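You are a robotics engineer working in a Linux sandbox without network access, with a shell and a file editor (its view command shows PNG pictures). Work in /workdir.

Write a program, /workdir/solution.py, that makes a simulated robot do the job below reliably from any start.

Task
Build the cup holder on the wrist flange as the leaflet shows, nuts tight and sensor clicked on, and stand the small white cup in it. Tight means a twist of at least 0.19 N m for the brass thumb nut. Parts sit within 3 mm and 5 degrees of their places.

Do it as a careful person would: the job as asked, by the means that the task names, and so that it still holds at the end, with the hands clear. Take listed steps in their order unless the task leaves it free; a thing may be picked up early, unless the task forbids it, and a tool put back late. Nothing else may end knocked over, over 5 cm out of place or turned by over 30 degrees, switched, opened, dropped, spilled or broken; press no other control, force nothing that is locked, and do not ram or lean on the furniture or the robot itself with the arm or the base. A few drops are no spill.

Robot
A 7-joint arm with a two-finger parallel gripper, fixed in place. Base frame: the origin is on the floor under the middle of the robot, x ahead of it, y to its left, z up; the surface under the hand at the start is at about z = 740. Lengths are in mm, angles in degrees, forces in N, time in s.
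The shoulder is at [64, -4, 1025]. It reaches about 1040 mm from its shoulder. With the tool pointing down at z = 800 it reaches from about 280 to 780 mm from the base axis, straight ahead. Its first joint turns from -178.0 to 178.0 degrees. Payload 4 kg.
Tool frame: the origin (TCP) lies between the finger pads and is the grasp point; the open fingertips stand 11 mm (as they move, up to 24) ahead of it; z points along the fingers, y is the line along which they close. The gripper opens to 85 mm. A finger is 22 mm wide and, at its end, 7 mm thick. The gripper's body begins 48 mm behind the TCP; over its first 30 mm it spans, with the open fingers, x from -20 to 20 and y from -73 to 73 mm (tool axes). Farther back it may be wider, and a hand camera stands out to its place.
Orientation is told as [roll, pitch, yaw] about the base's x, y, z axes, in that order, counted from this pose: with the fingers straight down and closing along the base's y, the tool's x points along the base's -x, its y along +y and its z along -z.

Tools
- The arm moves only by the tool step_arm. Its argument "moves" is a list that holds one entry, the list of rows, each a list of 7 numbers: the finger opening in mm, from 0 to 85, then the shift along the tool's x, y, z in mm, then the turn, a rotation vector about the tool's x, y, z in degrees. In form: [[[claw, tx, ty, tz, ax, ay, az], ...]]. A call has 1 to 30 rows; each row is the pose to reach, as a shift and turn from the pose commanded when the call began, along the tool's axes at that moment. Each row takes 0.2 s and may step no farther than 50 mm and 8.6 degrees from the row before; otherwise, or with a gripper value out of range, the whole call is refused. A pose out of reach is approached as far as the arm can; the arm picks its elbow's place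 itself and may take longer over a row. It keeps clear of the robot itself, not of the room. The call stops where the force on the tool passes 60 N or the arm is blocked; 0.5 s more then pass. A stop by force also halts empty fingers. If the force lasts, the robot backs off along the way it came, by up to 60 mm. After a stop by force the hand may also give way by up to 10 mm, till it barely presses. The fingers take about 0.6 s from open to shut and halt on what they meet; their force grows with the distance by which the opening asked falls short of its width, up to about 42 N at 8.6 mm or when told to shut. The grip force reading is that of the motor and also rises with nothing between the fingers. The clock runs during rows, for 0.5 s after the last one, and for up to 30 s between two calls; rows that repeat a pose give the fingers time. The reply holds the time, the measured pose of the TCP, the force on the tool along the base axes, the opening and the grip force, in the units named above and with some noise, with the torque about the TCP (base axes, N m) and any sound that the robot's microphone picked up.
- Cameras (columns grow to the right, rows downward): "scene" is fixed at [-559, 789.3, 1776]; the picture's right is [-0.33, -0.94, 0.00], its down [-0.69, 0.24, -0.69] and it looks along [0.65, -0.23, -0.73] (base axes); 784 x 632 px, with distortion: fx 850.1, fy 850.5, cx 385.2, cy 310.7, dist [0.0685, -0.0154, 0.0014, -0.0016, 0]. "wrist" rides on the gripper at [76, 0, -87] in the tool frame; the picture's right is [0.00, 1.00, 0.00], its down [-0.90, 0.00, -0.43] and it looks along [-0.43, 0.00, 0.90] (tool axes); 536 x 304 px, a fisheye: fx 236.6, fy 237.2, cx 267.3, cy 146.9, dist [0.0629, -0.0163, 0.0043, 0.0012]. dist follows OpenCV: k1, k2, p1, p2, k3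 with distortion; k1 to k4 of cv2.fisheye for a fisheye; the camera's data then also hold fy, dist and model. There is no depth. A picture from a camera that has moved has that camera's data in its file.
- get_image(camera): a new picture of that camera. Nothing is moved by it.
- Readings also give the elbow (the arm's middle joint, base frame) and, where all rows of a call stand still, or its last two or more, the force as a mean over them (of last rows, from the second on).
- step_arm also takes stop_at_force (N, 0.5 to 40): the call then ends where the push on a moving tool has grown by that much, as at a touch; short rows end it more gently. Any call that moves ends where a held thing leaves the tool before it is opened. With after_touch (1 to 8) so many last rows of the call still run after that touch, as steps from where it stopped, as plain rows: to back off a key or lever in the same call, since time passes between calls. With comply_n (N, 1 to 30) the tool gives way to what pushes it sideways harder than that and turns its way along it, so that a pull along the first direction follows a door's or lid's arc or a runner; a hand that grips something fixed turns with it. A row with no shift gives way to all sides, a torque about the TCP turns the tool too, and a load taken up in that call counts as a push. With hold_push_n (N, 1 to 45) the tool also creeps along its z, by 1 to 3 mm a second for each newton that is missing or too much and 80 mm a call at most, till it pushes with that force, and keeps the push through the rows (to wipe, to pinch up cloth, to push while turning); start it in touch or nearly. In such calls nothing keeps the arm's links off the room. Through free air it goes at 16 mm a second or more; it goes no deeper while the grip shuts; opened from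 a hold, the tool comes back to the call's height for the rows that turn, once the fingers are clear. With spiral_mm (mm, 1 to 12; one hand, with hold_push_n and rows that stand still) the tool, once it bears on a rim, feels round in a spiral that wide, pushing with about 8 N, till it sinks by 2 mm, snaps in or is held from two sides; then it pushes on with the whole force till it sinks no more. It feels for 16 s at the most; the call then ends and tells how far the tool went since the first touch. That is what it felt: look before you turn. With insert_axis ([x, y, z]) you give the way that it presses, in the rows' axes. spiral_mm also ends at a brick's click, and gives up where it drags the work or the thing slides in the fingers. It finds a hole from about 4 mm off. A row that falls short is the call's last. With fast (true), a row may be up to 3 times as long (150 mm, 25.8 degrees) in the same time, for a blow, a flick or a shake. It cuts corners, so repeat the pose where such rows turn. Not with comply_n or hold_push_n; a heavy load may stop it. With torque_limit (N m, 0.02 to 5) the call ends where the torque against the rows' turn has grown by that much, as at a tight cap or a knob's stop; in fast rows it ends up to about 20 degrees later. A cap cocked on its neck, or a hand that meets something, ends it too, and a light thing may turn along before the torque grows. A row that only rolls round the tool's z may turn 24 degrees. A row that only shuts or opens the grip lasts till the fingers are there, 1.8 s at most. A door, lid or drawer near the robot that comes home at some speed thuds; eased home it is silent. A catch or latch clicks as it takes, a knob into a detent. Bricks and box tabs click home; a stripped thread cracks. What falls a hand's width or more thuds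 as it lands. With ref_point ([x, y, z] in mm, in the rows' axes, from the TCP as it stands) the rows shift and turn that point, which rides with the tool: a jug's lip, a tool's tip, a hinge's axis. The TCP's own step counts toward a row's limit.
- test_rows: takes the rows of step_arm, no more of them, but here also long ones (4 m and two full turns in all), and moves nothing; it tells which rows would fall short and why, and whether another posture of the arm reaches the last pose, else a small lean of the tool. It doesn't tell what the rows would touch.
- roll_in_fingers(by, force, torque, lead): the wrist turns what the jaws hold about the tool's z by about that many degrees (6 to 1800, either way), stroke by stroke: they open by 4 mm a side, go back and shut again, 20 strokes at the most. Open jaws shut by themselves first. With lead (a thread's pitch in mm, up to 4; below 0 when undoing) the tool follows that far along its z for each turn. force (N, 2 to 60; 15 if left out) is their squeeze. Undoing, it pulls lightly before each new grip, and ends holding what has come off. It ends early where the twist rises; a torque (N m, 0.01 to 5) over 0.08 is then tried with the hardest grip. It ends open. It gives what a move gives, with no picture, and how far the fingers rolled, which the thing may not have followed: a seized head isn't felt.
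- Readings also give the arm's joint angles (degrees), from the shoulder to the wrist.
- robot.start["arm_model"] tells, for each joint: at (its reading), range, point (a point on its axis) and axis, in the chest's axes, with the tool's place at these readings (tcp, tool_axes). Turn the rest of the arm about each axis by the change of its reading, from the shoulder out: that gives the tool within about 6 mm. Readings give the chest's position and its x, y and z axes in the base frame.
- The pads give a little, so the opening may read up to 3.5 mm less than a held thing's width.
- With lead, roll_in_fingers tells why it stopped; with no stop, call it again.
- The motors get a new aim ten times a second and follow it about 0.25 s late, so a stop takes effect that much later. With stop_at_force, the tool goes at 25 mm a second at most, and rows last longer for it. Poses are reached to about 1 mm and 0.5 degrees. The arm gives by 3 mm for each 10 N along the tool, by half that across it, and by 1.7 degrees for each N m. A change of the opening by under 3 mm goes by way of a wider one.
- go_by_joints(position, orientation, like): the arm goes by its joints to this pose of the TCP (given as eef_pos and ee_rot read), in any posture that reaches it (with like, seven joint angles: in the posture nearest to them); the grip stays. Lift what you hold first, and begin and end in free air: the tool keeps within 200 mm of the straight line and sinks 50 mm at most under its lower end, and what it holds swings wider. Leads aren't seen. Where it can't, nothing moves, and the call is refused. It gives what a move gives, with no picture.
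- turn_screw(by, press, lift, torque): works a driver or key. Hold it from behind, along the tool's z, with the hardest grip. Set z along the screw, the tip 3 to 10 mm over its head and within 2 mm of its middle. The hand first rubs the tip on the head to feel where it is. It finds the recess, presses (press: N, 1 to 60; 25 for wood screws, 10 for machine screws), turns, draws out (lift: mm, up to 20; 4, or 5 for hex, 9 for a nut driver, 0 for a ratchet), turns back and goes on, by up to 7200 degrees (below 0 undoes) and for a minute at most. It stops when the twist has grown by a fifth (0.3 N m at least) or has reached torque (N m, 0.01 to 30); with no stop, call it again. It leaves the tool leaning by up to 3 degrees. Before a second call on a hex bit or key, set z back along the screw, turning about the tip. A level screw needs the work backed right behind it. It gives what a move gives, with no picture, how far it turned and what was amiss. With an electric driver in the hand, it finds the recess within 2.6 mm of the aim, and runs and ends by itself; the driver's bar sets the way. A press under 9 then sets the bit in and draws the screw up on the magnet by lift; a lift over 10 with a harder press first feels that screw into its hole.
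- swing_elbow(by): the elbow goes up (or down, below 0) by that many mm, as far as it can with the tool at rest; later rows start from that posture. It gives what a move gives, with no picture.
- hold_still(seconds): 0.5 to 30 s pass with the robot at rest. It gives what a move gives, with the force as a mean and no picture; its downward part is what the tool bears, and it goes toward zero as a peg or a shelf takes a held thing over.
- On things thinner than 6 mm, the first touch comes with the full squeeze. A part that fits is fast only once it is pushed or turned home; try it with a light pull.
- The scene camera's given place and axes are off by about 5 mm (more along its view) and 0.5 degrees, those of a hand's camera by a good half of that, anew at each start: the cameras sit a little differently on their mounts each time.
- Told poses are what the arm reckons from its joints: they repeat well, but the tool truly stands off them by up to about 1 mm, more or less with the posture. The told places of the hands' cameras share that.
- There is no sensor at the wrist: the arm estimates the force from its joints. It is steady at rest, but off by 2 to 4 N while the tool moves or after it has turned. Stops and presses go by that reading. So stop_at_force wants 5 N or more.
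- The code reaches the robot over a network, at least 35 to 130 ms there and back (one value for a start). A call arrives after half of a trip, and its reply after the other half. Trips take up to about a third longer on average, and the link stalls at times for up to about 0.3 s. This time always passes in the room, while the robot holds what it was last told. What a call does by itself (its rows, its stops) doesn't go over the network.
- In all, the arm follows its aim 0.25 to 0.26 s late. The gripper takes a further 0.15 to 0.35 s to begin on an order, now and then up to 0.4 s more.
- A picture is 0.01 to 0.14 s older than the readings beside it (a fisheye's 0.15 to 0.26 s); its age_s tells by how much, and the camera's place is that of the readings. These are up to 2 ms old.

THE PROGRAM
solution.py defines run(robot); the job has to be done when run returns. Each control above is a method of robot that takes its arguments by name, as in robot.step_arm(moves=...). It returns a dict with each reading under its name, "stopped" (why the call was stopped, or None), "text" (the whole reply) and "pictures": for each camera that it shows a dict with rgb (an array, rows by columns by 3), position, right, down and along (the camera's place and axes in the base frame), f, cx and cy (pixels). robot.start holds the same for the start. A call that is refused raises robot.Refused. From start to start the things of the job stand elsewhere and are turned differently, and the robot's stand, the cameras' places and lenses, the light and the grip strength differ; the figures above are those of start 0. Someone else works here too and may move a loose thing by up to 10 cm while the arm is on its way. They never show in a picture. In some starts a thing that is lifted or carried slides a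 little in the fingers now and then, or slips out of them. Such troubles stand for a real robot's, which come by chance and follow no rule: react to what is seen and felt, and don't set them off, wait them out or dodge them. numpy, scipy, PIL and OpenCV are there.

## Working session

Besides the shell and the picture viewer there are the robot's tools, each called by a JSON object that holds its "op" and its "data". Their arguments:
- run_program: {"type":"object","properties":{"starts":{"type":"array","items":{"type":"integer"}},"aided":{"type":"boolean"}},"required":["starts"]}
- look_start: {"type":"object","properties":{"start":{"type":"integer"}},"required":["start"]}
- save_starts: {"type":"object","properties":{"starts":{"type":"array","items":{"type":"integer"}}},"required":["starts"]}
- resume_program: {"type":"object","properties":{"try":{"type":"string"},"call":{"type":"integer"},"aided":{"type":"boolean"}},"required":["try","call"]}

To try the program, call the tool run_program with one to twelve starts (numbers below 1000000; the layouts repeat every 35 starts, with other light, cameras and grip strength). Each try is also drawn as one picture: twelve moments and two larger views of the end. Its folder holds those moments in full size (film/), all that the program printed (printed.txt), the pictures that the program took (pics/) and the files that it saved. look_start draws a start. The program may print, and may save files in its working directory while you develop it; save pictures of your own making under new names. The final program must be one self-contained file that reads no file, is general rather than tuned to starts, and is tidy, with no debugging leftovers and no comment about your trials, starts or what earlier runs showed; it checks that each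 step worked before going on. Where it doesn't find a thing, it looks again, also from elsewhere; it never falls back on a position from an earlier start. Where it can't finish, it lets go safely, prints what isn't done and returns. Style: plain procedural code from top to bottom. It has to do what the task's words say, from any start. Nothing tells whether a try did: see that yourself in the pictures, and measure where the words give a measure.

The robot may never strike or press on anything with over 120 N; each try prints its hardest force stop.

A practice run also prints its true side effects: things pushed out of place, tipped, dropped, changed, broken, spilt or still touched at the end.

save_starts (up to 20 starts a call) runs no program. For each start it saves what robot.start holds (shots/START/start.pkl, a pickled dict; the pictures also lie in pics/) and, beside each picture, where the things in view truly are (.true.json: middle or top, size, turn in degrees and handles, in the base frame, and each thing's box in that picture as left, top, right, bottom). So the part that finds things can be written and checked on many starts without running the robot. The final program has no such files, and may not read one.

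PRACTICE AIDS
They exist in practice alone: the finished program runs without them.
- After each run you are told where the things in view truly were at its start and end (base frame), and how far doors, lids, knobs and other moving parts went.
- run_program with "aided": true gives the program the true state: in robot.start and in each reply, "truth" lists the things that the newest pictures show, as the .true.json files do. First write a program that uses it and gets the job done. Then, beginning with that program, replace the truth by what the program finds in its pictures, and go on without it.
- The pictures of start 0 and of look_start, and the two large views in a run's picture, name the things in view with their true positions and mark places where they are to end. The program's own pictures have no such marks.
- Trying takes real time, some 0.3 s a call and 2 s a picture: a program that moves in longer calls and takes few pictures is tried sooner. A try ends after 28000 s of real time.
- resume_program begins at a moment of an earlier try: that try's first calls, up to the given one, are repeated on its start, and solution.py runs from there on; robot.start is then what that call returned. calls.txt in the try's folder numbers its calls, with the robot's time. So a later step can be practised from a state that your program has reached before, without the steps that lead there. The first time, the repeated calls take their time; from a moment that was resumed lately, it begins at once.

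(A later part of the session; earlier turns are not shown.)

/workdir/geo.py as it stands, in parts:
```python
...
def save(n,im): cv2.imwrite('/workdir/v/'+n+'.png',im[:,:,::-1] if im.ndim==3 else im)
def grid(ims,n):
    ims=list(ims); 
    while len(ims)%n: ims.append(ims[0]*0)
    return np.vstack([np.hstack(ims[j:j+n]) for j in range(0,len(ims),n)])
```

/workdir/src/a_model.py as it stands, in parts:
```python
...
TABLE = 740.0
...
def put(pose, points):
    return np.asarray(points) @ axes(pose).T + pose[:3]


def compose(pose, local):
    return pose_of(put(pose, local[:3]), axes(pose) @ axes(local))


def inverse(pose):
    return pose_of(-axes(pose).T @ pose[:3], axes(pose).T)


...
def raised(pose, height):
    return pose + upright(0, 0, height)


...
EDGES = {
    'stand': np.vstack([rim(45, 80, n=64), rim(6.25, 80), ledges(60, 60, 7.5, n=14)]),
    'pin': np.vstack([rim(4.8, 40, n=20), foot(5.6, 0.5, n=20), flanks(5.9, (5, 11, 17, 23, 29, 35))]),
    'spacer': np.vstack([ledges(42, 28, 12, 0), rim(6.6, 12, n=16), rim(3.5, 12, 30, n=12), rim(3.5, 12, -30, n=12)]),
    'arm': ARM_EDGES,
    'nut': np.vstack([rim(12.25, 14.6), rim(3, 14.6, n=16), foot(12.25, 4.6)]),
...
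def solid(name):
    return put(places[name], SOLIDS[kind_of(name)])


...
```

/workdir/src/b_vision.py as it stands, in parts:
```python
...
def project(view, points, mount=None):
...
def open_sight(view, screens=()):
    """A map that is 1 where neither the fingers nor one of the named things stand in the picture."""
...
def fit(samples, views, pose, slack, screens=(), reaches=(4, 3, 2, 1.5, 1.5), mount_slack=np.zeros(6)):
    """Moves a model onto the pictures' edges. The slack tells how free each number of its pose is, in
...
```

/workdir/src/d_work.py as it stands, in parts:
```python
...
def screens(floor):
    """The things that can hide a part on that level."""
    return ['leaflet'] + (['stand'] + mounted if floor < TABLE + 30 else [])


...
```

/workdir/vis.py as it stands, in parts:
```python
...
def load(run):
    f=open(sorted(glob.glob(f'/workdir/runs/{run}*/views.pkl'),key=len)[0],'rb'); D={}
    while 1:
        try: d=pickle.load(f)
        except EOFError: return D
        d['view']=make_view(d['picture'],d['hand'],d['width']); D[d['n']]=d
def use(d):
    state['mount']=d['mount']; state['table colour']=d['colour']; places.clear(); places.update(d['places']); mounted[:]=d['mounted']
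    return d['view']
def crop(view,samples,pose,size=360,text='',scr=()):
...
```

```bash
cd /workdir && python summ.py 021 | cut -c1-260; cat t40.py
```

```text
== runs/021_start100 picture 56 wall 1150 tests 0
sens w16.0 gNone PUT | 
pin  w12.0 g0 PUT EX(pin r0 z740 0.79) | 
pin  w12.0 gNone ih -0.0 0.3 0.47 short -0.0 seat -0.2 -0.0 y0.0 0.69 0.87 | 
spac w56.0 gNone ih 0.9 -0.5 0.76 short -0.4 seat -0.7 -0.2 y-0.3 0.77 1.15 | 
arm  w24.0 gNone ih -0.6 0.4 0.87 short 0.0 seat -0.5 0.6 y-0.0 0.93 0.70 | 
nut  w24.8 gNone ih 0.0 0.7 0.93 short 0.4 r r ROLL[(66.0, 851.0)] ROLL[(65.0, 851.0)] seat 0.2 -0.1 y0.0 0.92 0.93 | 
nut  w24.8 gNone ih 0.0 -0.2 0.98 short -0.0 r r ROLL[(-135.0, 851.0)] ROLL[(-142.0, 851.0)] seat 0.3 -0.0 y0.0 0.93 1.09 | 
sens w15.6 gNone ih -0.1 -0.0 0.67 seat -0.5 0.6 y0.0 0.86 1.00 | 
line w58.8 gNone ih -0.4 -0.6 0.94 miss 0.2 0.1 short 14.1 ih -0.7 -0.3 0.96 ih -0.5 -0.1 0.94 miss 0.8 0.4 short 0.9 seat -0.7 0.4 y0.0 0.98 0.95 | 
cup  w54.4 g0 PUT | 
cup  w54.4 gNone ih -0.2 0.3 0.69 short -0.5 seat 0.1 0.6 y0.0 0.98 1.34 | 
== runs/021_start101 picture 61 wall 4296 tests 0
line w58.9 g0 PUT | 
nut  w24.3 gNone PUT | 
pin  w12.2 gNone ih 0.0 -0.1 0.56 short -0.1 seat -0.4 -0.3 y0.0 0.67 0.85 | 
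spac w56.0 g0 PUT | 
spac w56.0 gNone ih -0.8 -0.2 0.85 short -0.1 seat 0.3 0.3 y-0.4 0.68 1.09 | 
arm  w24.0 gNone ih 0.4 0.4 0.85 short 0.4 seat 0.8 0.4 y0.1 0.93 0.69 | 
nut  w24.3 gNone ih -0.1 0.4 0.95 short 0.2 r r ROLL[(100.0, 851.0)] it turns too hard, or the strokes slip, at about 0.27 N m [(1 r ROLL[(92.0, 851.0)] r r r r ROLL[(82.0, 851.0)] it turns too hard, or the strokes slip, at about 0.28 N m [(8 r r !!TROUBLE the
nut  w25.0 gNone ih -0.1 -0.1 0.86 short -0.2 r r ROLL[(-136.0, 851.0)] it turns too hard, or the strokes slip, at about 0.28 N m [(- r r ROLL[(-145.0, 851.0)] r ROLL[(-148.0, 851.0)] it turns too hard, or the strokes slip, at about 0.29 N m [(- r ROLL[(-150.0
sens w16.0 gNone ih 0.0 1.3 0.81 seat 0.7 0.2 y0.0 0.86 0.99 | 
line w58.2 gNone ih -0.1 1.5 0.91 miss 0.5 0.4 short 14.9 ih -0.1 1.3 0.94 ih -0.2 1.2 0.92 miss 0.2 -0.1 short 1.0 seat 0.8 0.0 y0.0 0.99 0.99 | 
cup  w55.0 g0 PUT | 
cup  w55.0 gNone ih -0.0 0.8 0.73 short 0.1 seat 0.4 0.0 y0.0 0.94 1.36 | 
== runs/021_start102 picture 75 wall 1332 tests 0
sens w15.5 gNone PUT | (-0,0,-25 t0) -> (-1,-0,-28 t0)
pin  w12.0 gNone ih -0.0 -13.3 0.43 !!TROUBLE the pin has shifted in the fingers PUT | 
pin  w12.0 gNone ih 0.1 0.6 0.72 short 1.5 seat -0.3 -0.6 y0.0 0.69 0.85 | 
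spac w56.1 gNone ih 0.3 0.2 0.85 short 0.1 seat 0.4 0.6 y0.1 0.77 1.18 | 
arm  w56.1 g0 PUT | 
arm  w23.9 gNone !!TROUBLE the arm slipped out of the fingers EX(arm r0 z740 0.92) | (5,0,-17 t0) -> (71,10,-172 t0)
arm  w23.9 gNone ih -0.3 -0.1 0.91 short -0.3 seat -0.5 0.3 y0.3 0.89 0.70 | 
nut  w24.8 gNone !!TROUBLE the first nut slipped out of the fingers EX(fir r90 z752 0.75) | 
nut  w24.8 g0 PUT EX(fir r0 z740 0.97) | (7,-0,-22 t90) -> (6,0,-22 t60) -> (6,-0,-22 t1)
nut  w24.8 gNone !!TROUBLE the first nut slipped out of the fingers EX(fir r0 z740 0.99) | 
nut  w24.8 gNone ih 0.1 0.8 0.91 short 0.8 r r ROLL[(17.0, 851.0)] ROLL[(12.0, 851.0)] seat -0.1 -0.3 y0.0 0.92 1.03 | 
nut  w24.8 gNone ih 0.1 0.8 0.89 short 1.2 r r ROLL[(49.0, 851.0)] ROLL[(46.0, 851.0)] seat -0.2 -0.4 y0.0 0.95 1.12 | 
sens w15.5 gNone ih -0.0 0.7 0.67 seat 0.0 0.3 y0.0 0.91 0.97 | 
line w59.6 gNone ih -0.6 0.1 0.96 miss 0.5 -0.1 short 0.1 seat 0.8 1.2 y0.0 1.00 1.00 | 
cup  w54.8 g0 PUT | 
cup  w55.2 gNone ih -0.7 0.7 0.62 short 0.5 seat -0.6 0.6 y0.0 0.97 1.23 | 
== runs/021_start15 picture 74 wall 1283 tests 0
nut  w24.8 g0 PUT !!TROUBLE the first nut slipped out of the fingers EX(fir r0 z740 0.99) | (-0,1,-22 t1) -> (0,0,-42 t0)
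pin  w12.0 gNone ih -0.0 -0.6 0.75 short -0.5 seat -0.4 0.0 y0.0 0.74 0.85 EX(spa r0 z740 0.94) EX(spa r0 z740 1.00) | 
spac w56.0 g0 PUT EX(spa r0 z740 0.98) | (4,0,-24 t3) -> (6,-0,-23 t43) -> (6,-0,-24 t3) -> (6,0,-23 t0)
spac w56.0 gNone ih 0.2 0.4 0.75 short 0.3 seat 0.4 0.4 y0.0 0.73 1.16 | 
arm  w56.0 g0 PUT | 
arm  w24.0 gNone !!TROUBLE the arm slipped out of the fingers EX(arm r0 z740 0.99) | 
arm  w24.0 gNone ih -0.1 0.8 0.98 short 3.2 ih -0.1 1.3 0.84 SPIRAL short 0.2 seat -0.5 -0.5 y1.1 0.92 0.67 | 
nut  w24.8 gNone ih 0.0 0.2 0.95 short 0.2 r r ROLL[(-127.0, 851.0)] ROLL[(-130.0, 851.0)] seat -0.2 -0.2 y0.0 0.88 1.04 | 
nut  w24.0 gNone ih -0.0 0.8 0.95 short 0.6 r r ROLL[(155.0, 851.0)] ROLL[(152.0, 851.0)] seat -0.2 -0.6 y0.0 0.95 1.08 | 
sens w15.6 gNone ih -0.0 0.9 0.81 seat 0.0 -0.0 y0.0 0.89 0.97 | 
line w59.2 gNone ih -0.2 1.0 0.97 miss 0.7 0.5 short 0.9 seat 0.7 0.8 y0.0 0.99 1.00 | 
cup  w54.8 gNone ih 0.7 -0.2 0.72 short 0.0 seat -0.1 -0.1 y0.0 0.98 1.31 | 
== runs/021_start17 picture 48 wall 1101 tests 0
sens w15.7 gNone PUT | 
pin  w12.2 gNone ih 0.0 0.2 0.71 short -0.1 seat 0.1 0.0 y0.0 0.67 0.89 | 
spac w56.0 gNone ih 0.4 -0.1 0.81 short -0.2 seat 0.4 0.5 y0.0 0.71 1.15 | 
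arm  w24.0 gNone ih 0.3 0.2 0.86 short 0.3 seat 0.5 0.9 y0.1 0.86 0.69 | 
nut  w25.3 gNone ih -0.0 0.6 0.98 short 0.5 r r ROLL[(52.0, 851.0)] ROLL[(42.0, 851.0)] seat 0.3 -0.1 y0.0 0.88 0.93 | 
nut  w24.3 gNone ih 0.1 -0.3 0.98 short 1.4 r r ROLL[(-62.0, 851.0)] ROLL[(-68.0, 851.0)] seat 0.3 0.1 y0.0 0.92 1.06 | (-0,0,-21 t0) -> (0,-0,-23 t0)
sens w16.0 gNone ih -0.0 0.9 0.88 seat 0.4 0.8 y0.0 0.89 0.98 | 
line w58.2 gNone ih -0.2 0.6 0.91 miss 0.5 0.7 short 0.7 seat 0.6 0.8 y0.0 0.99 0.99 | 
cup  w55.0 gNone ih 1.8 -4.2 0.68 short -4.3 seat -0.6 0.0 y0.0 0.98 1.40 | 
== runs/021_start27 picture 179 wall 2735 tests 0
sens w15.6 gNone PUT | 
pin  w11.8 gNone !!TROUBLE the pin slipped out of the fingers EX(pin r90 z746 0.76) | 
pin  w12.2 g0 PUT EX(pin r0 z740 0.88) | (4,-0,-27 t90) -> (3,0,-28 t60) -> (4,-0,-27 t1)
pin  w11.8 gNone !!TROUBLE the pin slipped out of the fingers EX(pin r90 z746 0.72) EX(pin r90 z746 0.73) | 
pin  w12.2 g0 PUT EX(pin r0 z740 0.91) | (2,-1,-26 t90) -> (3,1,-28 t60) -> (4,-0,-27 t1)
pin  w12.2 gNone ih 0.0 0.5 0.63 short 0.6 seat -0.5 -0.2 y0.0 0.67 0.87 | 
spac w55.9 gNone ih 0.8 -0.6 0.77 short -0.4 seat 0.4 0.0 y-0.1 0.77 1.18 | 
arm  w23.9 g0 PUT EX(arm r0 z740 0.91) | (1,-0,-22 t0) -> (1,0,-22 t13) -> (0,1,-22 t0)
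arm  w23.9 gNone !!TROUBLE the arm slipped out of the fingers EX(arm r0 z740 0.95) | 
arm  w23.9 gNone ih 1.3 0.6 0.87 short 0.5 seat 0.3 -0.7 y0.1 0.91 0.71 | 
nut  w24.7 g0 PUT | 
nut  w25.1 gNone ih -0.1 0.5 1.00 short 0.5 r r r r ROLL[(-140.0, 851.0)] ROLL[(-141.0, 851.0)] seat 0.6 -0.2 y0.0 0.88 1.07 | 
nut  w24.3 gNone ih -0.1 0.7 0.98 short 0.6 r r ROLL[(89.0, 851.0)] r r ROLL[(84.0, 851.0)] ROLL[(84.0, 851.0)] seat -0.6 -0.4 y0.0 0.95 1.09 | 
sens w15.6 gNone ih -0.1 1.5 0.81 seat 0.4 -0.8 y0.0 0.91 0.99 | 
line w59.7 gNone ih 0.3 0.7 0.96 miss -0.3 0.1 short 10.2 ih -1.0 1.2 0.29 !!TROUBLE the liner has shifted in the fingers PUT | (-0,-0,-22 t0) -> (-2,0,-22 t15) -> (-1,0,-22 t0)
line w59.3 gNone !!TROUBLE the liner slipped out of the fingers !!TROUBLE the arm did not get through (stopped in row 1: the held thing left the tool; the commanded pose is now the measured one) EX(lin r0 z833 0.42) EX(lin r0 z833 0.41) EX(lin r0 z833 0.40) EX
line w59.3 gNone ih -0.0 0.8 0.22 !!TROUBLE the liner has shifted in the fingers PUT | 
== runs/021_start28 picture 56 wall 1221 tests 0
cup  w54.7 gNone PUT | 
sens w15.5 gNone PUT | 
nut  w24.8 gNone PUT | 
pin  w11.9 gNone ih 0.0 -0.2 0.59 short -0.1 seat -0.3 -0.3 y0.0 0.69 0.90 | 
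spac w56.2 gNone ih -0.3 0.2 0.84 short 0.3 seat 0.4 0.4 y-0.5 0.72 1.07 | 
arm  w56.2 g0 PUT | (-26,-49,-25 t0) -> (-28,-49,-26 t7) -> (-27,-49,-26 t0)
arm  w24.1 gNone ih 0.2 0.5 0.93 short 0.5 seat 0.7 -0.3 y-0.1 0.91 0.69 | 
nut  w24.1 gNone ih -0.1 0.5 0.98 short 0.4 r r ROLL[(-118.0, 851.0)] ROLL[(-123.0, 851.0)] seat -0.1 -0.3 y0.0 0.88 0.91 | 
nut  w24.1 gNone ih -0.0 1.1 1.00 short 0.8 r r ROLL[(-91.0, 851.0)] ROLL[(-95.0, 851.0)] seat -0.1 0.1 y0.0 0.93 1.06 | 
sens w15.5 gNone ih -0.0 0.6 0.69 seat 0.8 0.0 y0.0 0.86 0.99 | 
line w58.7 gNone ih -0.6 -0.7 0.22 !!TROUBLE the liner has shifted in the fingers PUT | (-0,0,-22 t0) -> (0,-0,-18 t0)
line w58.7 gNone ih 0.1 0.4 0.96 miss 0.6 0.2 short 0.8 seat 0.5 0.2 y0.0 0.98 0.99 | 
cup  w55.1 gNone ih 0.5 0.5 0.65 short -0.6 seat -0.0 0.3 y0.0 1.00 1.23 | 
== runs/021_start3 picture 65 wall 1280 tests 0
pin  w11.9 gNone ih -0.1 -12.6 0.62 !!TROUBLE the pin has shifted in the fingers PUT | 
pin  w11.9 gNone ih -0.1 -12.0 0.63 !!TROUBLE the pin has shifted in the fingers PUT | 
pin  w11.6 gNone ih 0.0 -0.4 0.65 short -0.6 seat -0.0 -0.4 y0.0 0.69 0.90 | 
spac w57.5 g0 !!TROUBLE the spacer slipped out of the fingers EX(spa r0 z740 0.86) | 
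spac w56.1 g0 PUT | (-17,-0,-26 t0) -> (-16,1,-28 t19) -> (-17,0,-28 t5)
spac w56.1 gNone ih -0.1 -0.6 0.75 short -0.7 seat 0.4 0.3 y0.1 0.68 1.04 | 
arm  w56.1 g0 PUT !!TROUBLE the arm slipped out of the fingers EX(arm r0 z740 0.89) | (-28,-49,-18 t0) -> (2,-49,-175 t0)
arm  w24.1 gNone ih 0.4 -2.0 0.87 short 1.5 seat 0.6 -0.7 y0.1 0.92 0.72 | (6,-0,-16 t0) -> (6,0,-17 t3)
nut  w24.8 gNone ih -0.0 0.4 0.95 short 0.3 r r ROLL[(-82.0, 851.0)] ROLL[(-94.0, 851.0)] seat 0.3 0.1 y0.0 0.73 1.03 | 
nut  w24.5 gNone ih 0.1 0.4 1.00 short 0.3 r r ROLL[(58.0, 851.0)] ROLL[(50.0, 851.0)] seat -0.2 -0.4 y0.0 0.90 1.05 | 
sens w15.6 gNone ih 0.0 1.7 0.81 seat 0.4 -0.6 y0.0 0.83 1.00 | 
line w58.5 gNone ih 0.3 1.2 0.94 miss 0.1 -0.8 short 14.3 ih 0.1 0.9 0.96 ih 0.3 1.0 0.96 miss 0.7 0.7 short 1.0 seat 0.8 -0.3 y0.0 0.96 1.00 | 
cup  w54.1 gNone ih 0.4 0.7 0.67 short 0.0 seat 0.8 0.1 y0.0 0.99 1.32 | 
== runs/021_start7 picture 179 wall 5264 tests 0
cup  w54.8 gNone PUT | 
pin  w11.6 gNone !!TROUBLE the pin slipped out of the fingers EX(pin r0 z819 0.26) EX(pin r90 z746 0.76) | (-1,1,-28 t0) -> (21,-189,-198 t90)
pin  w12.0 g0 PUT EX(pin r0 z740 0.85) | (2,-0,-28 t90) -> (4,0,-28 t178)
pin  w12.0 gNone ih 0.0 -0.1 0.76 short -0.3 seat -0.3 -0.1 y0.0 0.72 0.90 | 
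spac w56.0 gNone ih -0.9 -0.3 0.79 short 39.9 ih -0.9 -0.1 0.81 SPIRAL short -1.4 seat 0.5 0.1 y0.9 0.76 1.15 | 
arm  w56.0 g0 PUT | 
arm  w24.0 gNone ih -0.2 0.3 0.95 short 0.1 seat 0.3 0.4 y-0.0 0.93 0.70 | 
nut  w24.0 gNone ih -0.1 0.5 0.91 short 10.0 ih -0.1 0.1 0.93 SPIRAL short -0.5 r r ROLL[(129.0, 851.0)] r ROLL[(126.0, 851.0)] r r r ROLL[(119.0, 851.0)] it turns too hard, or the strokes slip, at about 0.29 N m [(1 r r r !!TROUBLE the first nut does not come
nut  w24.8 gNone ih -0.1 -0.6 0.98 short 0.4 r r ROLL[(-48.0, 851.0)] it turns too hard, or the strokes slip, at about 0.28 N m [(- ROLL[(-50.0, 851.0)] seat -0.2 -0.6 y0.0 0.90 1.08 EX(sen r0 z740 0.94) EX(sen r0 z740 0.97) EX(sen r0 z740 0.98) EX(sen r0 z740
sens w16.0 gNone ih 0.0 2.0 0.69 SPIRAL seat 0.0 -1.1 y0.0 0.80 0.99 | (-0,0,-24 t0) -> (1,-0,-20 t0)
line w59.6 gNone !!TROUBLE the liner slipped out of the fingers EX(lin r0 z740 1.00) | (-0,2,-23 t0) -> (57,-0,-177 t0)
line w59.6 gNone ih 0.5 1.2 0.90 miss -0.7 -1.2 short 15.0 ih -0.1 1.3 0.97 ih -0.0 1.4 0.94 miss 0.1 0.1 short 15.1 ih -0.0 1.5 0.97 ih -0.2 1.4 0.96 miss 1.5 0.3 short 14.7 ih -0.7 2.9 0.93 !!TROUBLE the liner does not go onto its seat PUT | 
line w59.2 gNone ih 0.0 1.1 0.91 miss -0.2 -1.3 short 12.4 ih -0.3 -2.1 0.54 ih 0.7 -3.6 0.54 miss -1.1 0.7 short 9.3 ih 0.6 -3.6 0.51 ih 0.4 -3.5 0.54 miss 0.1 -0.1 short 8.7 ih 0.6 -4.9 0.51 !!TROUBLE the liner does not go onto its seat PUT | (1,1,-23 t0) ->
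line w58.8 gNone !!TROUBLE the liner slipped out of the fingers EX(lin r0 z823 0.30) EX(lin r0 z831 0.27) EX(lin none) EX(lin none) !!TROUBLE the liner is not in sight EX(lin r0 z823 0.32) EX(lin r0 z823 0.30) EX(lin none) EX(lin none) !!TROUBLE the liner is n
== runs/021_start9 picture 194 wall 1374 tests 0
pin  w12.0 gNone ih 0.0 0.9 0.61 short 0.8 seat -0.4 -0.1 y0.0 0.77 0.89 | 
spac w56.0 gNone ih 0.2 0.6 0.80 short 0.6 seat -0.1 0.4 y-0.4 0.77 1.15 | 
arm  w24.0 gNone ih -0.6 -2.3 0.77 short 2.5 ih -0.7 -1.7 0.71 SPIRAL short -3.7 seat 0.1 -0.1 y-0.9 0.86 0.71 | (6,0,-17 t0) -> (4,-0,-17 t4)
nut  w24.8 gNone !!TROUBLE the first nut slipped out of the fingers EX(fir r180 z754 0.75) EX(fir r180 z754 0.77) | 
nut  w24.4 g180 PUT EX(fir r180 z754 0.81) | (-0,-0,-18 t180) -> (0,-0,-20 t180)
nut  w24.4 g90 PUT !!TROUBLE the first nut slipped out of the fingers EX(fir none) EX(fir r180 z754 0.75) | (6,-0,-23 t180) -> (7,0,-23 t118) -> (114,-47,-170 t0)
nut  w24.4 g90 PUT EX(fir r90 z752 0.80) | (5,0,-23 t179) -> (5,-0,-23 t90)
nut  w24.4 g0 !!TROUBLE the first nut slipped out of the fingers EX(fir r0 z740 0.97) | 
nut  w24.8 gNone !!TROUBLE the first nut slipped out of the fingers EX(fir r0 z845 0.29) EX(fir r90 z856 0.32) EX(fir none) EX(fir r0 z845 0.31) EX(fir r90 z760 0.32) EX(fir r0 z842 0.28) EX(fir r180 z762 0.40) EX(fir none) EX(fir r0 z842 0.16) EX(fir none) EX
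from vis import *
def cr(d,k,size=220):
    v=use(d)
    t=min([t for t in d['truth'] if t['name'].endswith(k)],key=lambda t:apart(t['centre'],d['hand']))
    c=project(v,np.array(t['centre'],float)); R=max(t['size'])*.8
    s=v['f']*R/np.linalg.norm(v['position']-t['centre'])
    kk=size/2/s
    M=np.array([[kk,0,size/2-kk*c[0]],[0,kk,size/2-kk*c[1]]]); im=cv2.warpAffine(v['rgb'],M,(size,size),flags=cv2.INTER_CUBIC).clip(0,255).astype(np.uint8)
    cv2.putText(im,'%d %s t%d x%.1f'%(d['n'],k,t['tilt'],kk),(4,14),0,.5,(0,255,255),1); return im
if __name__=='__main__':
    D=load('020_start2')
    ims=[]
    for n,d in D.items():
        ts=[t for t in d['truth'] or [] if t['name'].endswith('sensor')]
        if ts and apart(ts[0]['centre'],d['hand'])<60 and 72<n<101: ims.append(cr(d,'sensor'))
    geo.save('sens',geo.grid(ims,7))
```

```bash
cd /workdir && grep -n -B6 "in hand" runs/021_start3/out.txt | grep -E "picture|in hand|HELD" | head -12 | cut -c1-300; grep -n -E "spot sens|low|examined sens|grasp sens|rest sens|BARRED" runs/021_start7/out.txt | sed -n 1,200p | cut -c1-220 | awk 'NR>12 && NR<60'
```

```text
78-#     pick_up>move>follow 67.3 [-9.0, 636.5, 943.4] [-0.3, 0.0, -90.0] F [0.3, 1.7, 0.4] Tz -0.15 w 11.9 42.6 j [-22, 17, 85, -14]   HELD pin [  0.5   0.1 -28.4] tilt 0
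79-#     insert>travel>follow 70.0 [241.1, 537.2, 944.3] [-0.2, 0.1, -134.9] F [0.0, -0.8, 1.0] Tz -0.19 w 11.9 42.9 j [-15, 10, 73, -33]   HELD pin [  0.3   0.2 -28.3] tilt 0
80-#     insert>move>follow 71.4 [241.3, 537.2, 880.8] [-0.2, 0.1, -134.8] F [0.1, 0.9, 1.8] Tz -0.12 w 11.9 43.2 j [-14, 11, 63, -34]   HELD pin [  0.4   0.  -28.8] tilt 0
81-#     insert>gauge>look 72.5 [241.3, 537.4, 880.4] [-0.2, 0.1, -134.9] F [0.3, 0.3, 1.8] Tz -0.14 w 11.9 42.7 j [-15, 11, 63, -34]   HELD pin [  0.5   0.2 -28.4] tilt 0
82-# picture 14 wall 107
84:# in hand [ -0.08  -0.07 -12.58  -0.    -0.     0.  ] 0.62
112-#     pick_up>move>follow 98.8 [112.4, 595.8, 942.4] [0.1, 0.0, -90.2] F [1.1, -0.5, 0.8] Tz 0.01 w 11.9 43.5 j [-23, 17, 78, -5]   HELD pin [ -0.2  -0.5 -28.4] tilt 1
113-#     insert>travel>follow 101.1 [241.2, 538.2, 942.3] [0.3, -0.1, -135.1] F [-0.4, 1.0, 0.0] Tz 0.03 w 11.9 43.1 j [-13, 9, 73, -33]   HELD pin [  0.2  -0.1 -27.3] tilt 0
114-#     insert>move>follow 102.4 [241.2, 538.2, 879.6] [0.1, 0.2, -135.0] F [0.7, -0.9, 0.6] Tz 0.22 w 11.9 42.8 j [-12, 10, 63, -33]   HELD pin [  0.4  -0.  -27.6] tilt 0
115-#     insert>gauge>look 103.5 [241.1, 538.1, 879.7] [0.1, 0.1, -135.1] F [0.6, -0.6, 0.0] Tz 0.21 w 11.9 42.6 j [-12, 10, 64, -33]   HELD pin [  0.2  -0.  -27.7] tilt 0
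116-# picture 17 wall 151
118:# in hand [ -0.07   0.09 -11.98  -0.    -0.     0.  ] 0.63
69:#     close_in>move>follow 61.0 [467.9, 363.3, 856.3] [0.1, -0.1, 150.0] F [-1.7, 0.3, -0.7] Tz 0.16 w 74.0 0.1 j [12, -10, 58, -64]   
73:# low [467.   363.53 740.     0.    -0.     0.  ] 0.9318181818181818
75:#     close_in>feel>follow 66.0 [467.1, 363.8, 798.4] [0.1, -0.1, 150.0] F [-0.1, -0.9, 0.7] Tz -0.1 w 74.0 0.1 j [11, -11, 50, -63]   
78:#     pick_up>move>follow 70.4 [467.2, 363.6, 953.8] [0.1, 0.0, 150.0] F [0.9, -1.1, -1.9] Tz -0.21 w 54.4 6.8 j [13, -8, 72, -66]   HELD cup [ -1.    0.1 -17.8] tilt 0
80:#     put_down>travel>follow 74.2 [378.0, 269.3, 953.4] [0.1, 0.0, -138.9] F [2.1, -0.6, -0.6] Tz -0.07 w 54.4 7.1 j [-4, 2, 60, -1]   HELD cup [ -0.6   0.9 -18.4] tilt 0
81:#     put_down>move>follow 75.9 [378.2, 270.3, 818.8] [0.1, 0.0, -138.9] F [0.2, -1.1, -0.8] Tz -0.07 w 54.4 7.1 j [-4, 3, 37, -2]   HELD cup [  0.3   0.1 -17.8] tilt 0
82:#     put_down>feel>follow 78.9 [378.0, 269.6, 798.9] [0.1, 0.0, -138.9] F [-0.1, -2.2, 0.7] Tz -0.05 w 54.8 7.5 j [-3, 4, 34, -3] ["stopped in row 12: the force on the tool changed by as much as was asked; the comman
83:#     put_down>move>follow 79.8 [377.9, 269.5, 799.5] [0.1, 0.0, -138.9] F [0.2, -1.3, -0.6] Tz 0.07 w 54.4 7.3 j [-3, 4, 34, -2]   HELD cup [  0.3   0.4 -18.5] tilt 0
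85:#     rise>move>follow 82.8 [378.4, 269.8, 917.4] [0.1, 0.1, -138.9] F [1.1, -0.1, -1.7] Tz 0.0 w 74.0 0.1 j [-5, 2, 54, -1]   
87:#     pick_up>travel>follow 87.9 [93.3, 598.4, 916.8] [0.0, 0.1, -90.0] F [-0.1, 0.2, -0.1] Tz -0.01 w 30.0 0.0 j [-18, 13, 73, -5]   
94:#     close_in>move>follow 91.2 [91.9, 596.0, 820.8] [0.0, 0.1, -90.0] F [-0.4, 0.6, -0.2] Tz -0.08 w 30.0 0.2 j [-16, 15, 60, -6]   
98:# low [ 91.89 596.1  740.     0.    -0.     0.  ] 0.9230769230769231
100:#     close_in>feel>follow 95.0 [92.7, 595.7, 788.2] [0.0, 0.0, -90.0] F [-1.0, 0.2, 3.6] Tz 0.0 w 30.0 0.1 j [-16, 16, 56, -7]   
103:#     pick_up>move>follow 99.0 [91.8, 596.4, 943.3] [-0.1, 0.0, -90.0] F [1.8, 0.7, 0.1] Tz -0.05 w 11.6 21.2 j [-18, 13, 77, -4]   HELD pin [ -0.6   1.2 -28.3] tilt 0
104:#     insert>travel>follow 101.5 [346.3, 493.8, 943.6] [-0.1, 0.1, -122.8] F [2.6, -1.0, 0.9] Tz 0.13 w 0.0 16.3 j [-11, 7, 73, -7] ['heard: thud', 'stopped in row 9: the held thing left the tool; the commanded pose 
106:#     views_round>travel>follow 104.9 [316.6, 510.2, 916.4] [0.1, 0.1, -29.4] F [2.5, 1.1, 3.0] Tz -0.01 w 84.8 0.0 j [-32, 24, 72, 71]   
110:#     views_round>travel>follow 109.5 [361.4, 520.4, 916.7] [0.2, 0.0, -119.7] F [0.1, 0.2, 2.0] Tz 0.06 w 84.8 0.1 j [-11, 8, 73, -5]   
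114:#     views_round>travel>follow 114.2 [372.3, 478.8, 917.6] [0.2, -0.1, 150.1] F [1.5, 0.2, -0.1] Tz 0.17 w 84.8 0.0 j [10, -7, 70, -82]   
121:#     views_round>travel>follow 120.4 [350.3, 491.4, 1006.8] [0.2, 0.1, -53.3] F [1.7, -0.2, 0.4] Tz 0.14 w 84.8 0.0 j [-27, 17, 84, 57]   
122:#     views_round>travel>follow 121.9 [346.9, 494.5, 1020.6] [-0.1, 0.0, -29.7] F [2.1, 0.7, 1.4] Tz -0.03 w 84.8 0.1 j [-32, 21, 87, 78]   
126:#     views_round>travel>follow 126.5 [346.8, 494.7, 1020.1] [-0.1, -0.2, -120.0] F [1.7, 0.7, 0.6] Tz 0.13 w 84.8 0.1 j [-12, 8, 86, -4]   
130:#     views_round>travel>follow 131.2 [346.4, 494.0, 1020.0] [-0.1, 0.0, 150.4] F [0.9, -0.4, 1.0] Tz 0.01 w 84.8 0.1 j [7, -4, 85, -87]   
135:#     views_round>travel>follow 137.4 [201.5, 568.1, 938.0] [-0.1, -0.2, -51.8] F [2.0, 0.3, 1.3] Tz -0.02 w 84.8 0.1 j [-28, 20, 76, 40]   
136:#     views_round>travel>follow 139.2 [163.1, 579.7, 916.7] [-0.1, -0.2, -13.0] F [1.7, 0.8, 2.0] Tz 0.01 w 84.8 0.0 j [-36, 28, 75, 70]   
140:#     views_round>travel>follow 143.9 [199.3, 602.7, 916.7] [-0.2, 0.0, -102.5] F [0.2, 0.7, 1.6] Tz 0.24 w 84.8 0.1 j [-16, 12, 76, -6]   
144:#     views_round>travel>follow 148.6 [221.5, 567.5, 917.0] [0.0, -0.3, 167.1] F [0.5, 0.8, 0.1] Tz -0.02 w 84.8 0.0 j [5, -4, 71, -84]   
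160:#     pick_up>travel>follow 153.8 [188.7, 574.8, 917.0] [0.2, -29.9, 161.4] F [3.7, 0.3, -0.5] Tz 0.34 w 30.0 0.1 j [-8, -25, 72, -74]   
168:#     close_in>move>follow 157.2 [190.3, 574.8, 789.2] [0.3, -30.0, 160.9] F [4.0, 0.1, 0.8] Tz 0.25 w 30.0 0.0 j [-9, -26, 58, -66]   
172:# low [ 194.45  573.1   746.     90.      0.   -108.22] 0.6533333333333333
175:#     close_in>feel>follow 160.5 [190.1, 574.9, 768.9] [0.0, -29.9, 160.6] F [0.6, -0.4, 1.1] Tz -0.2 w 30.0 0.0 j [-9, -27, 56, -65]   
178:#     pick_up>move>follow 164.6 [190.8, 573.6, 931.4] [0.0, -29.9, 160.6] F [-1.6, 1.2, -1.1] Tz 0.02 w 12.0 20.6 j [-8, -25, 73, -75]   HELD pin [  2.   -0.2 -28.1] tilt 90
180:#     put_down>travel>follow 169.1 [99.4, 561.9, 931.2] [0.1, 60.2, 173.7] F [-4.3, 0.2, 2.8] Tz -0.13 w 12.0 21.3 j [24, 34, 88, -120]   HELD pin [  3.6   0.4 -28.3] tilt 178
181:#     put_down>move>follow 170.8 [99.0, 562.6, 794.2] [-0.1, 60.2, 173.6] F [-5.4, 0.9, 2.7] Tz -0.38 w 12.0 20.3 j [23, 31, 80, -129]   HELD pin [  3.4   0.1 -28.6] tilt 178
182:#     put_down>feel>follow 173.9 [98.7, 562.0, 777.3] [0.1, 60.1, 173.7] F [0.3, 0.6, 1.2] Tz -0.07 w 12.0 21.1 j [23, 31, 79, -129] ["stopped in row 12: the force on the tool changed by as much as was asked; the com
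183:#     put_down>move>follow 174.9 [98.7, 562.1, 777.3] [0.1, 60.1, 173.7] F [0.3, 0.8, 1.3] Tz -0.12 w 12.0 21.0 j [23, 31, 79, -129]   HELD pin [  3.3   0.5 -29. ] tilt 179
185:#     rise>move>follow 178.0 [98.6, 561.8, 917.3] [0.2, 60.0, 173.8] F [-0.2, 0.1, -0.2] Tz 0.14 w 30.0 0.0 j [25, 33, 86, -121]   
186:#     views_round>travel>follow 182.8 [95.2, 561.9, 917.2] [0.1, 0.0, -92.0] F [3.7, -1.1, -1.6] Tz 0.1 w 85.2 0.1 j [-21, 15, 69, -9]   
187:#     views_round>travel>follow 185.8 [91.5, 562.5, 917.2] [-0.2, -0.1, -6.2] F [2.2, 0.2, 0.2] Tz 0.04 w 85.2 0.1 j [-41, 30, 73, 66]   
191:#     views_round>travel>follow 192.2 [124.8, 588.9, 916.3] [-0.1, 0.1, -96.2] F [2.7, -0.4, -1.3] Tz -0.01 w 85.2 0.0 j [4, -3, 71, 2]   
194:#     views_round>travel>follow 196.9 [150.8, 556.2, 917.0] [-0.2, -0.2, 173.7] F [3.0, -0.6, -2.6] Tz 0.12 w 85.2 0.1 j [26, -18, 69, -74]   
201:#     pick_up>travel>follow 202.8 [120.9, 558.9, 917.0] [0.2, 0.0, -104.9] F [3.6, 0.1, -0.3] Tz 0.3 w 30.0 0.0 j [6, -4, 68, -6]   
207:#     close_in>move>follow 206.1 [121.4, 558.5, 820.5] [0.2, 0.0, -105.0] F [3.9, -0.2, -3.0] Tz 0.21 w 30.0 0.0 j [5, -4, 54, -6]   
210:# low [121.17 558.7  740.     0.    -0.     0.  ] 0.7948717948717948
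212:#     close_in>feel>follow 209.9 [121.4, 559.0, 788.9] [0.2, 0.0, -105.0] F [0.8, 1.1, 1.8] Tz 0.07 w 30.0 0.1 j [5, -4, 51, -5]   
215:#     pick_up>move>follow 213.8 [121.4, 558.6, 943.2] [-0.2, -0.1, -104.9] F [0.2, 1.4, 0.3] Tz -0.05 w 12.0 20.9 j [6, -4, 72, -6]   HELD pin [ -0.6   0.6 -28.2] tilt 179
216:#     insert>travel>follow 216.8 [417.8, 433.0, 943.0] [0.0, -0.1, -134.8] F [0.0, -1.1, 2.1] Tz -0.04 w 12.0 20.2 j [15, -10, 72, 2]   HELD pin [  0.5   0.8 -29. ] tilt 179
217:#     insert>move>follow 218.0 [417.6, 432.7, 880.4] [-0.3, 0.1, -134.8] F [-2.3, 0.5, 0.8] Tz 0.03 w 12.0 20.5 j [14, -11, 63, 3]   HELD pin [  0.3   0.9 -28.4] tilt 179
```

```bash
cd /workdir && cat > t51.py <<'E'
from vis import *
ims=[]
for run in ('021_start3','021_start102'):
    D=load(run)
    for n,d in D.items():
        if d['held'] and d['held']['name']=='pin':
            v=use(d); e=compose(d['hand'],d['held']['pose'])
            for drop in (0,4,8):
                p,_,s=fit(EDGES['pin'],[v],raised(e,-drop),(.3,.3,4,0,0,0))
                print(run,n,drop,compose(inverse(e),p)[:3],round(s,2))
            ims.append(crop(v,EDGES['pin'],e,300,'%s %d'%(run[9:],n)))
geo.save('pins',geo.grid(ims,5))
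E
python t51.py
```

```text
021_start3 14 0 [-0.02  0.14 -0.05] 0.53
021_start3 14 4 [ 0.01  0.15 -0.09] 0.53
021_start3 14 8 [ -0.08  -0.07 -12.58] 0.62
021_start3 17 0 [-0.01  0.12  0.24] 0.59
021_start3 17 4 [0.01 0.13 0.14] 0.53
021_start3 17 8 [ -0.07   0.09 -11.98] 0.63
021_start3 20 0 [ 0.01  0.12 -0.36] 0.65
021_start3 20 4 [ 0.03  0.08 -0.41] 0.65
021_start3 20 8 [ -0.07  -0.07 -12.56] 0.33
021_start102 16 0 [0.   0.01 0.46] 0.38
021_start102 16 4 [ 0.06 -0.05 -1.85] 0.24
021_start102 16 8 [ -0.02   0.11 -13.3 ] 0.43
021_start102 19 0 [0.06 0.09 0.55] 0.72
021_start102 19 4 [-0.01  0.02 -2.43] 0.18
021_start102 19 8 [ -0.05   0.03 -11.82] 0.3
```

```bash
cd /workdir && grep -n -E "spot sens|# low|examined sens|# grasp sens|rest sens|BARRED" runs/021_start7/out.txt | cut -c1-200 | awk 'NR>8 && NR<50'; cat > t51.py <<'E'
from vis import *
ims=[]
for run in ('021_start28','021_start27'):
    D=load(run)
    for n,d in D.items():
        if d['held'] and d['held']['name']=='liner':
            v=use(d); e=compose(d['hand'],d['held']['pose'])
            t=[t for t in d['truth'] if 'liner' in t['name']][0]
            print(run,n,'truth',put(inverse(e),t['centre']),t['tilt'], d['held']['pose'], d['held']['width'], d['width'])
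            for drop in (-4,0,4,8):
                p,_,s=fit(EDGES['liner'],[v],raised(e,-drop),(2,.3,4,0,0,0))
                print(run,n,drop,compose(inverse(e),p)[:3],round(s,2))
            ims.append(crop(v,EDGES['liner'],e,400,'%s %d'%(run[9:],n)))
geo.save('pins',geo.grid(ims,3))
E
python t51.py
```

```text
334:# low [437.4  540.69 740.     0.    -0.     0.  ] 0.9491525423728814
585:# low [370.79 512.46 740.     0.    -0.     0.  ] 0.9666666666666667
620:# grasp sensor {'pose': array([496.52, 302.05, 775.44,   0.  ,  -0.  , -89.87]), 'width': 16, 'opening': 32, 'spin': np.float64(270.12504966479594), 'goal': None, 'cost': np.float64(8.629548885955
627:# spot sensor [496.4  302.33 740.     0.    -0.     0.  ] 0.84 0.87 moved 0.3
632:# low [496.4  302.33 740.     0.    -0.     0.  ] 0.0
650:#    rest sensor [496.12 302.6  740.     0.    -0.     0.  ] share 0.94 merit 1.00
654:#    rest sensor [489.92 308.73 748.    90.     0.    49.07] share 0.34 merit 0.28
658:#    rest sensor [484.26 306.27 748.    90.     0.    82.81] share 0.30 merit 0.28
662:#    rest sensor [489.92 297.54 748.    90.     0.   128.14] share 0.40 merit 0.40
666:#    rest sensor [490.9  296.29 748.    90.     0.   141.34] share 0.50 merit 0.50
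670:#    rest sensor [495.89 302.69 761.5  180.     0.   180.  ] share 0.59 merit 0.19
674:#    rest sensor [ 504.52  293.71  748.     90.      0.   -140.18] share 0.31 merit 0.25
678:#    rest sensor [505.65 303.54 748.    90.     0.   -96.24] share 0.25 merit 0.23
682:#    rest sensor [506.7  310.95 748.    90.     0.   -50.62] share 0.44 merit 0.38
686:#    rest sensor [504.17 313.15 748.    90.     0.   -38.08] share 0.50 merit 0.45
687:# examined sensor [496.12 302.6  740.     0.    -0.     0.  ] 0.94
688:# grasp sensor {'pose': array([496.12, 302.6 , 775.44,   0.  ,  -0.  , -89.87]), 'width': 16, 'opening': 32, 'spin': np.float64(270.12504966479594), 'goal': None, 'cost': np.float64(11.27960293697
695:# spot sensor [495.94 302.14 740.     0.    -0.     0.  ] 0.88 0.97 moved 0.5
700:# low [495.94 302.14 740.     0.    -0.     0.  ] 0.0
718:#    rest sensor [496.1  302.47 740.     0.    -0.     0.  ] share 0.97 merit 1.03
722:#    rest sensor [490.69 309.48 748.    90.     0.    38.28] share 0.39 merit 0.33
726:#    rest sensor [484.5  307.43 748.    90.     0.    73.61] share 0.33 merit 0.30
730:#    rest sensor [489.8  297.69 748.    90.     0.   128.3 ] share 0.47 merit 0.47
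734:#    rest sensor [490.86 295.69 748.    90.     0.   144.57] share 0.45 merit 0.45
738:#    rest sensor [495.96 302.6  761.5  180.     0.   180.  ] share 0.71 merit 0.31
742:#    rest sensor [ 504.01  292.48  748.     90.      0.   -141.99] share 0.39 merit 0.33
746:#    rest sensor [505.91 304.76 748.    90.     0.   -92.3 ] share 0.32 merit 0.27
750:#    rest sensor [506.44 311.24 748.    90.     0.   -50.45] share 0.50 merit 0.44
754:#    rest sensor [502.61 313.59 748.    90.     0.   -32.2 ] share 0.40 merit 0.35
755:# examined sensor [496.1  302.47 740.     0.    -0.     0.  ] 0.97
756:# grasp sensor {'pose': array([496.1 , 302.47, 775.44,   0.  ,  -0.  , -89.87]), 'width': 16, 'opening': 32, 'spin': np.float64(270.12504966479594), 'goal': None, 'cost': np.float64(11.28475368130
763:# spot sensor [496.11 302.27 740.     0.    -0.     0.  ] 0.8 0.94 moved 0.2
768:# low [496.11 302.27 740.     0.    -0.     0.  ] 0.0
786:#    rest sensor [496.08 302.36 740.     0.    -0.     0.  ] share 0.98 merit 1.04
790:#    rest sensor [490.19 310.17 748.    90.     0.    37.79] share 0.37 merit 0.31
794:#    rest sensor [484.84 306.82 748.    90.     0.    75.88] share 0.33 merit 0.30
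798:#    rest sensor [490.26 297.35 748.    90.     0.   132.94] share 0.43 merit 0.43
802:#    rest sensor [491.3  295.98 748.    90.     0.   143.69] share 0.46 merit 0.46
806:#    rest sensor [496.03 302.68 761.5  180.     0.   180.  ] share 0.72 merit 0.32
810:#    rest sensor [ 502.85  292.93  748.     90.      0.   -144.8 ] share 0.37 merit 0.31
814:#    rest sensor [ 506.07  301.73  748.     90.      0.   -102.9 ] share 0.35 merit 0.31
021_start28 48 truth [ 0.9  -0.22 16.5 ] 0 [ -0.55   0.   -34.6    0.1    0.2    0.  ] 58.7 58.3
021_start28 48 -4 [-0.38  0.43  5.5 ] 0.95
021_start28 48 0 [-0.23  0.01 -0.93] 0.19
021_start28 48 4 [-0.57 -0.03 -0.73] 0.22
021_start28 48 8 [-0.3  -0.05 -8.2 ] 0.17
021_start28 51 truth [ 0.75 -0.14 11.9 ] 0 [ -0.08   0.   -35.     0.     0.2    0.  ] 58.7 58.7
021_start28 51 -4 [0.04 0.49 0.38] 0.96
021_start28 51 0 [0.05 0.49 0.36] 0.94
021_start28 51 4 [0.05 0.49 0.36] 0.96
021_start28 51 8 [-0.39  0.12 -5.8 ] 0.21
021_start27 80 truth [-0.18  0.44 11.9 ] 0 [ -0.08   0.   -34.9    0.1   -0.2    0.  ] 59.7 59.7
021_start27 80 -4 [ 0.26 -0.03  0.67] 0.96
021_start27 80 0 [ 0.27 -0.03  0.65] 0.96
021_start27 80 4 [-0.98  0.01 -4.56] 0.25
021_start27 80 8 [-0.87  0.01 -4.74] 0.23
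021_start27 81 truth [-1.58  0.03 12.51] 15 [ -0.08   0.   -34.9    0.1   -0.2    0.  ] 59.7 59.7
021_start27 81 -4 [-1.13  0.1   1.42] 0.29
021_start27 81 0 [-1.03  0.12  1.23] 0.29
021_start27 81 4 [ 1.73 -0.04 -4.87] 0.2
021_start27 81 8 [  0.71   0.16 -11.01] 0.23
021_start27 179 truth [ 1.49  1.85 18.02] 16 [ -0.03   0.   -34.82   0.1   -0.     0.  ] 59.3 59.3
021_start27 179 -4 [-2.04 -0.1   5.75] 0.25
021_start27 179 0 [-0.04 -0.19  0.75] 0.22
021_start27 179 4 [ 1.08  0.15 -5.98] 0.19
021_start27 179 8 [ 1.98  0.2  -8.91] 0.2
```

View /workdir/v/pins.png

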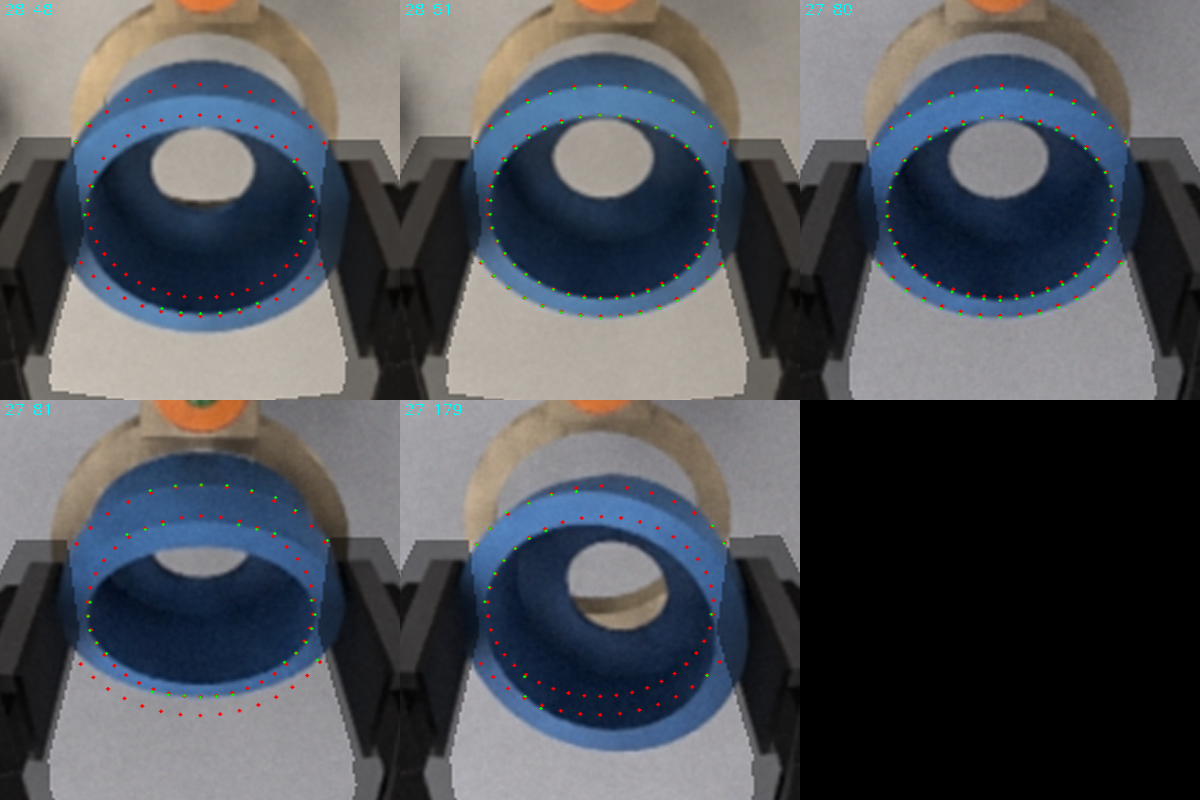

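```bash
cd /workdir && sed -n 620,633p runs/021_start7/out.txt | grep -E "picture|low|spot" | cut -c1-200; cat > t52.py <<'E'
from vis import *
import re
L=open('runs/021_start7/out.txt').read().split('\n')
n=[int(l.split()[2]) for l in L[620:632] if l.startswith('# picture')]
D=load('021_start7'); ims=[]
for k in n:
    v=use(D[k]); s=open_sight(v,screens(TABLE))
    im=(v['rgb']*(.55+.45*s[...,None])).astype(np.uint8)
    for u in project(v,solid('sensor')): cv2.circle(im,(int(u[0]),int(u[1])),1,(255,0,0),-1)
    ims.append(im)
geo.save('pins',geo.grid(ims,2))
E
python t52.py
```

```text
#     pick_up>travel>follow 2660.3 [496.9, 301.5, 917.0] [0.2, 0.3, -89.9] F [-2.0, 1.0, -3.3] Tz -0.16 w 32.4 0.1 j [-21, 14, 65, 45]   
# picture 62 wall 4392
# spot liner [448.34 178.63 740.     0.     0.     0.  ] 0.33 0 moved 6.0
# spot cup [378.02 269.55 740.     0.    -0.     0.  ] 1.5 0.85 moved 0.2
# spot sensor [496.4  302.33 740.     0.    -0.     0.  ] 0.84 0.87 moved 0.3
#     close_in>move>follow 2663.5 [497.0, 303.1, 801.1] [-0.2, -0.1, -89.5] F [-1.4, 1.7, -1.5] Tz -0.12 w 32.4 0.1 j [-19, 18, 50, 42]   
# picture 63 wall 4396
# low [496.4  302.33 740.     0.    -0.     0.  ] 0.0
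#     rise>move>follow 2666.3 [496.8, 302.8, 917.3] [-0.2, 0.0, -89.5] F [-1.5, 0.8, -3.1] Tz -0.03 w 32.4 0.1 j [-22, 14, 66, 45]   
```

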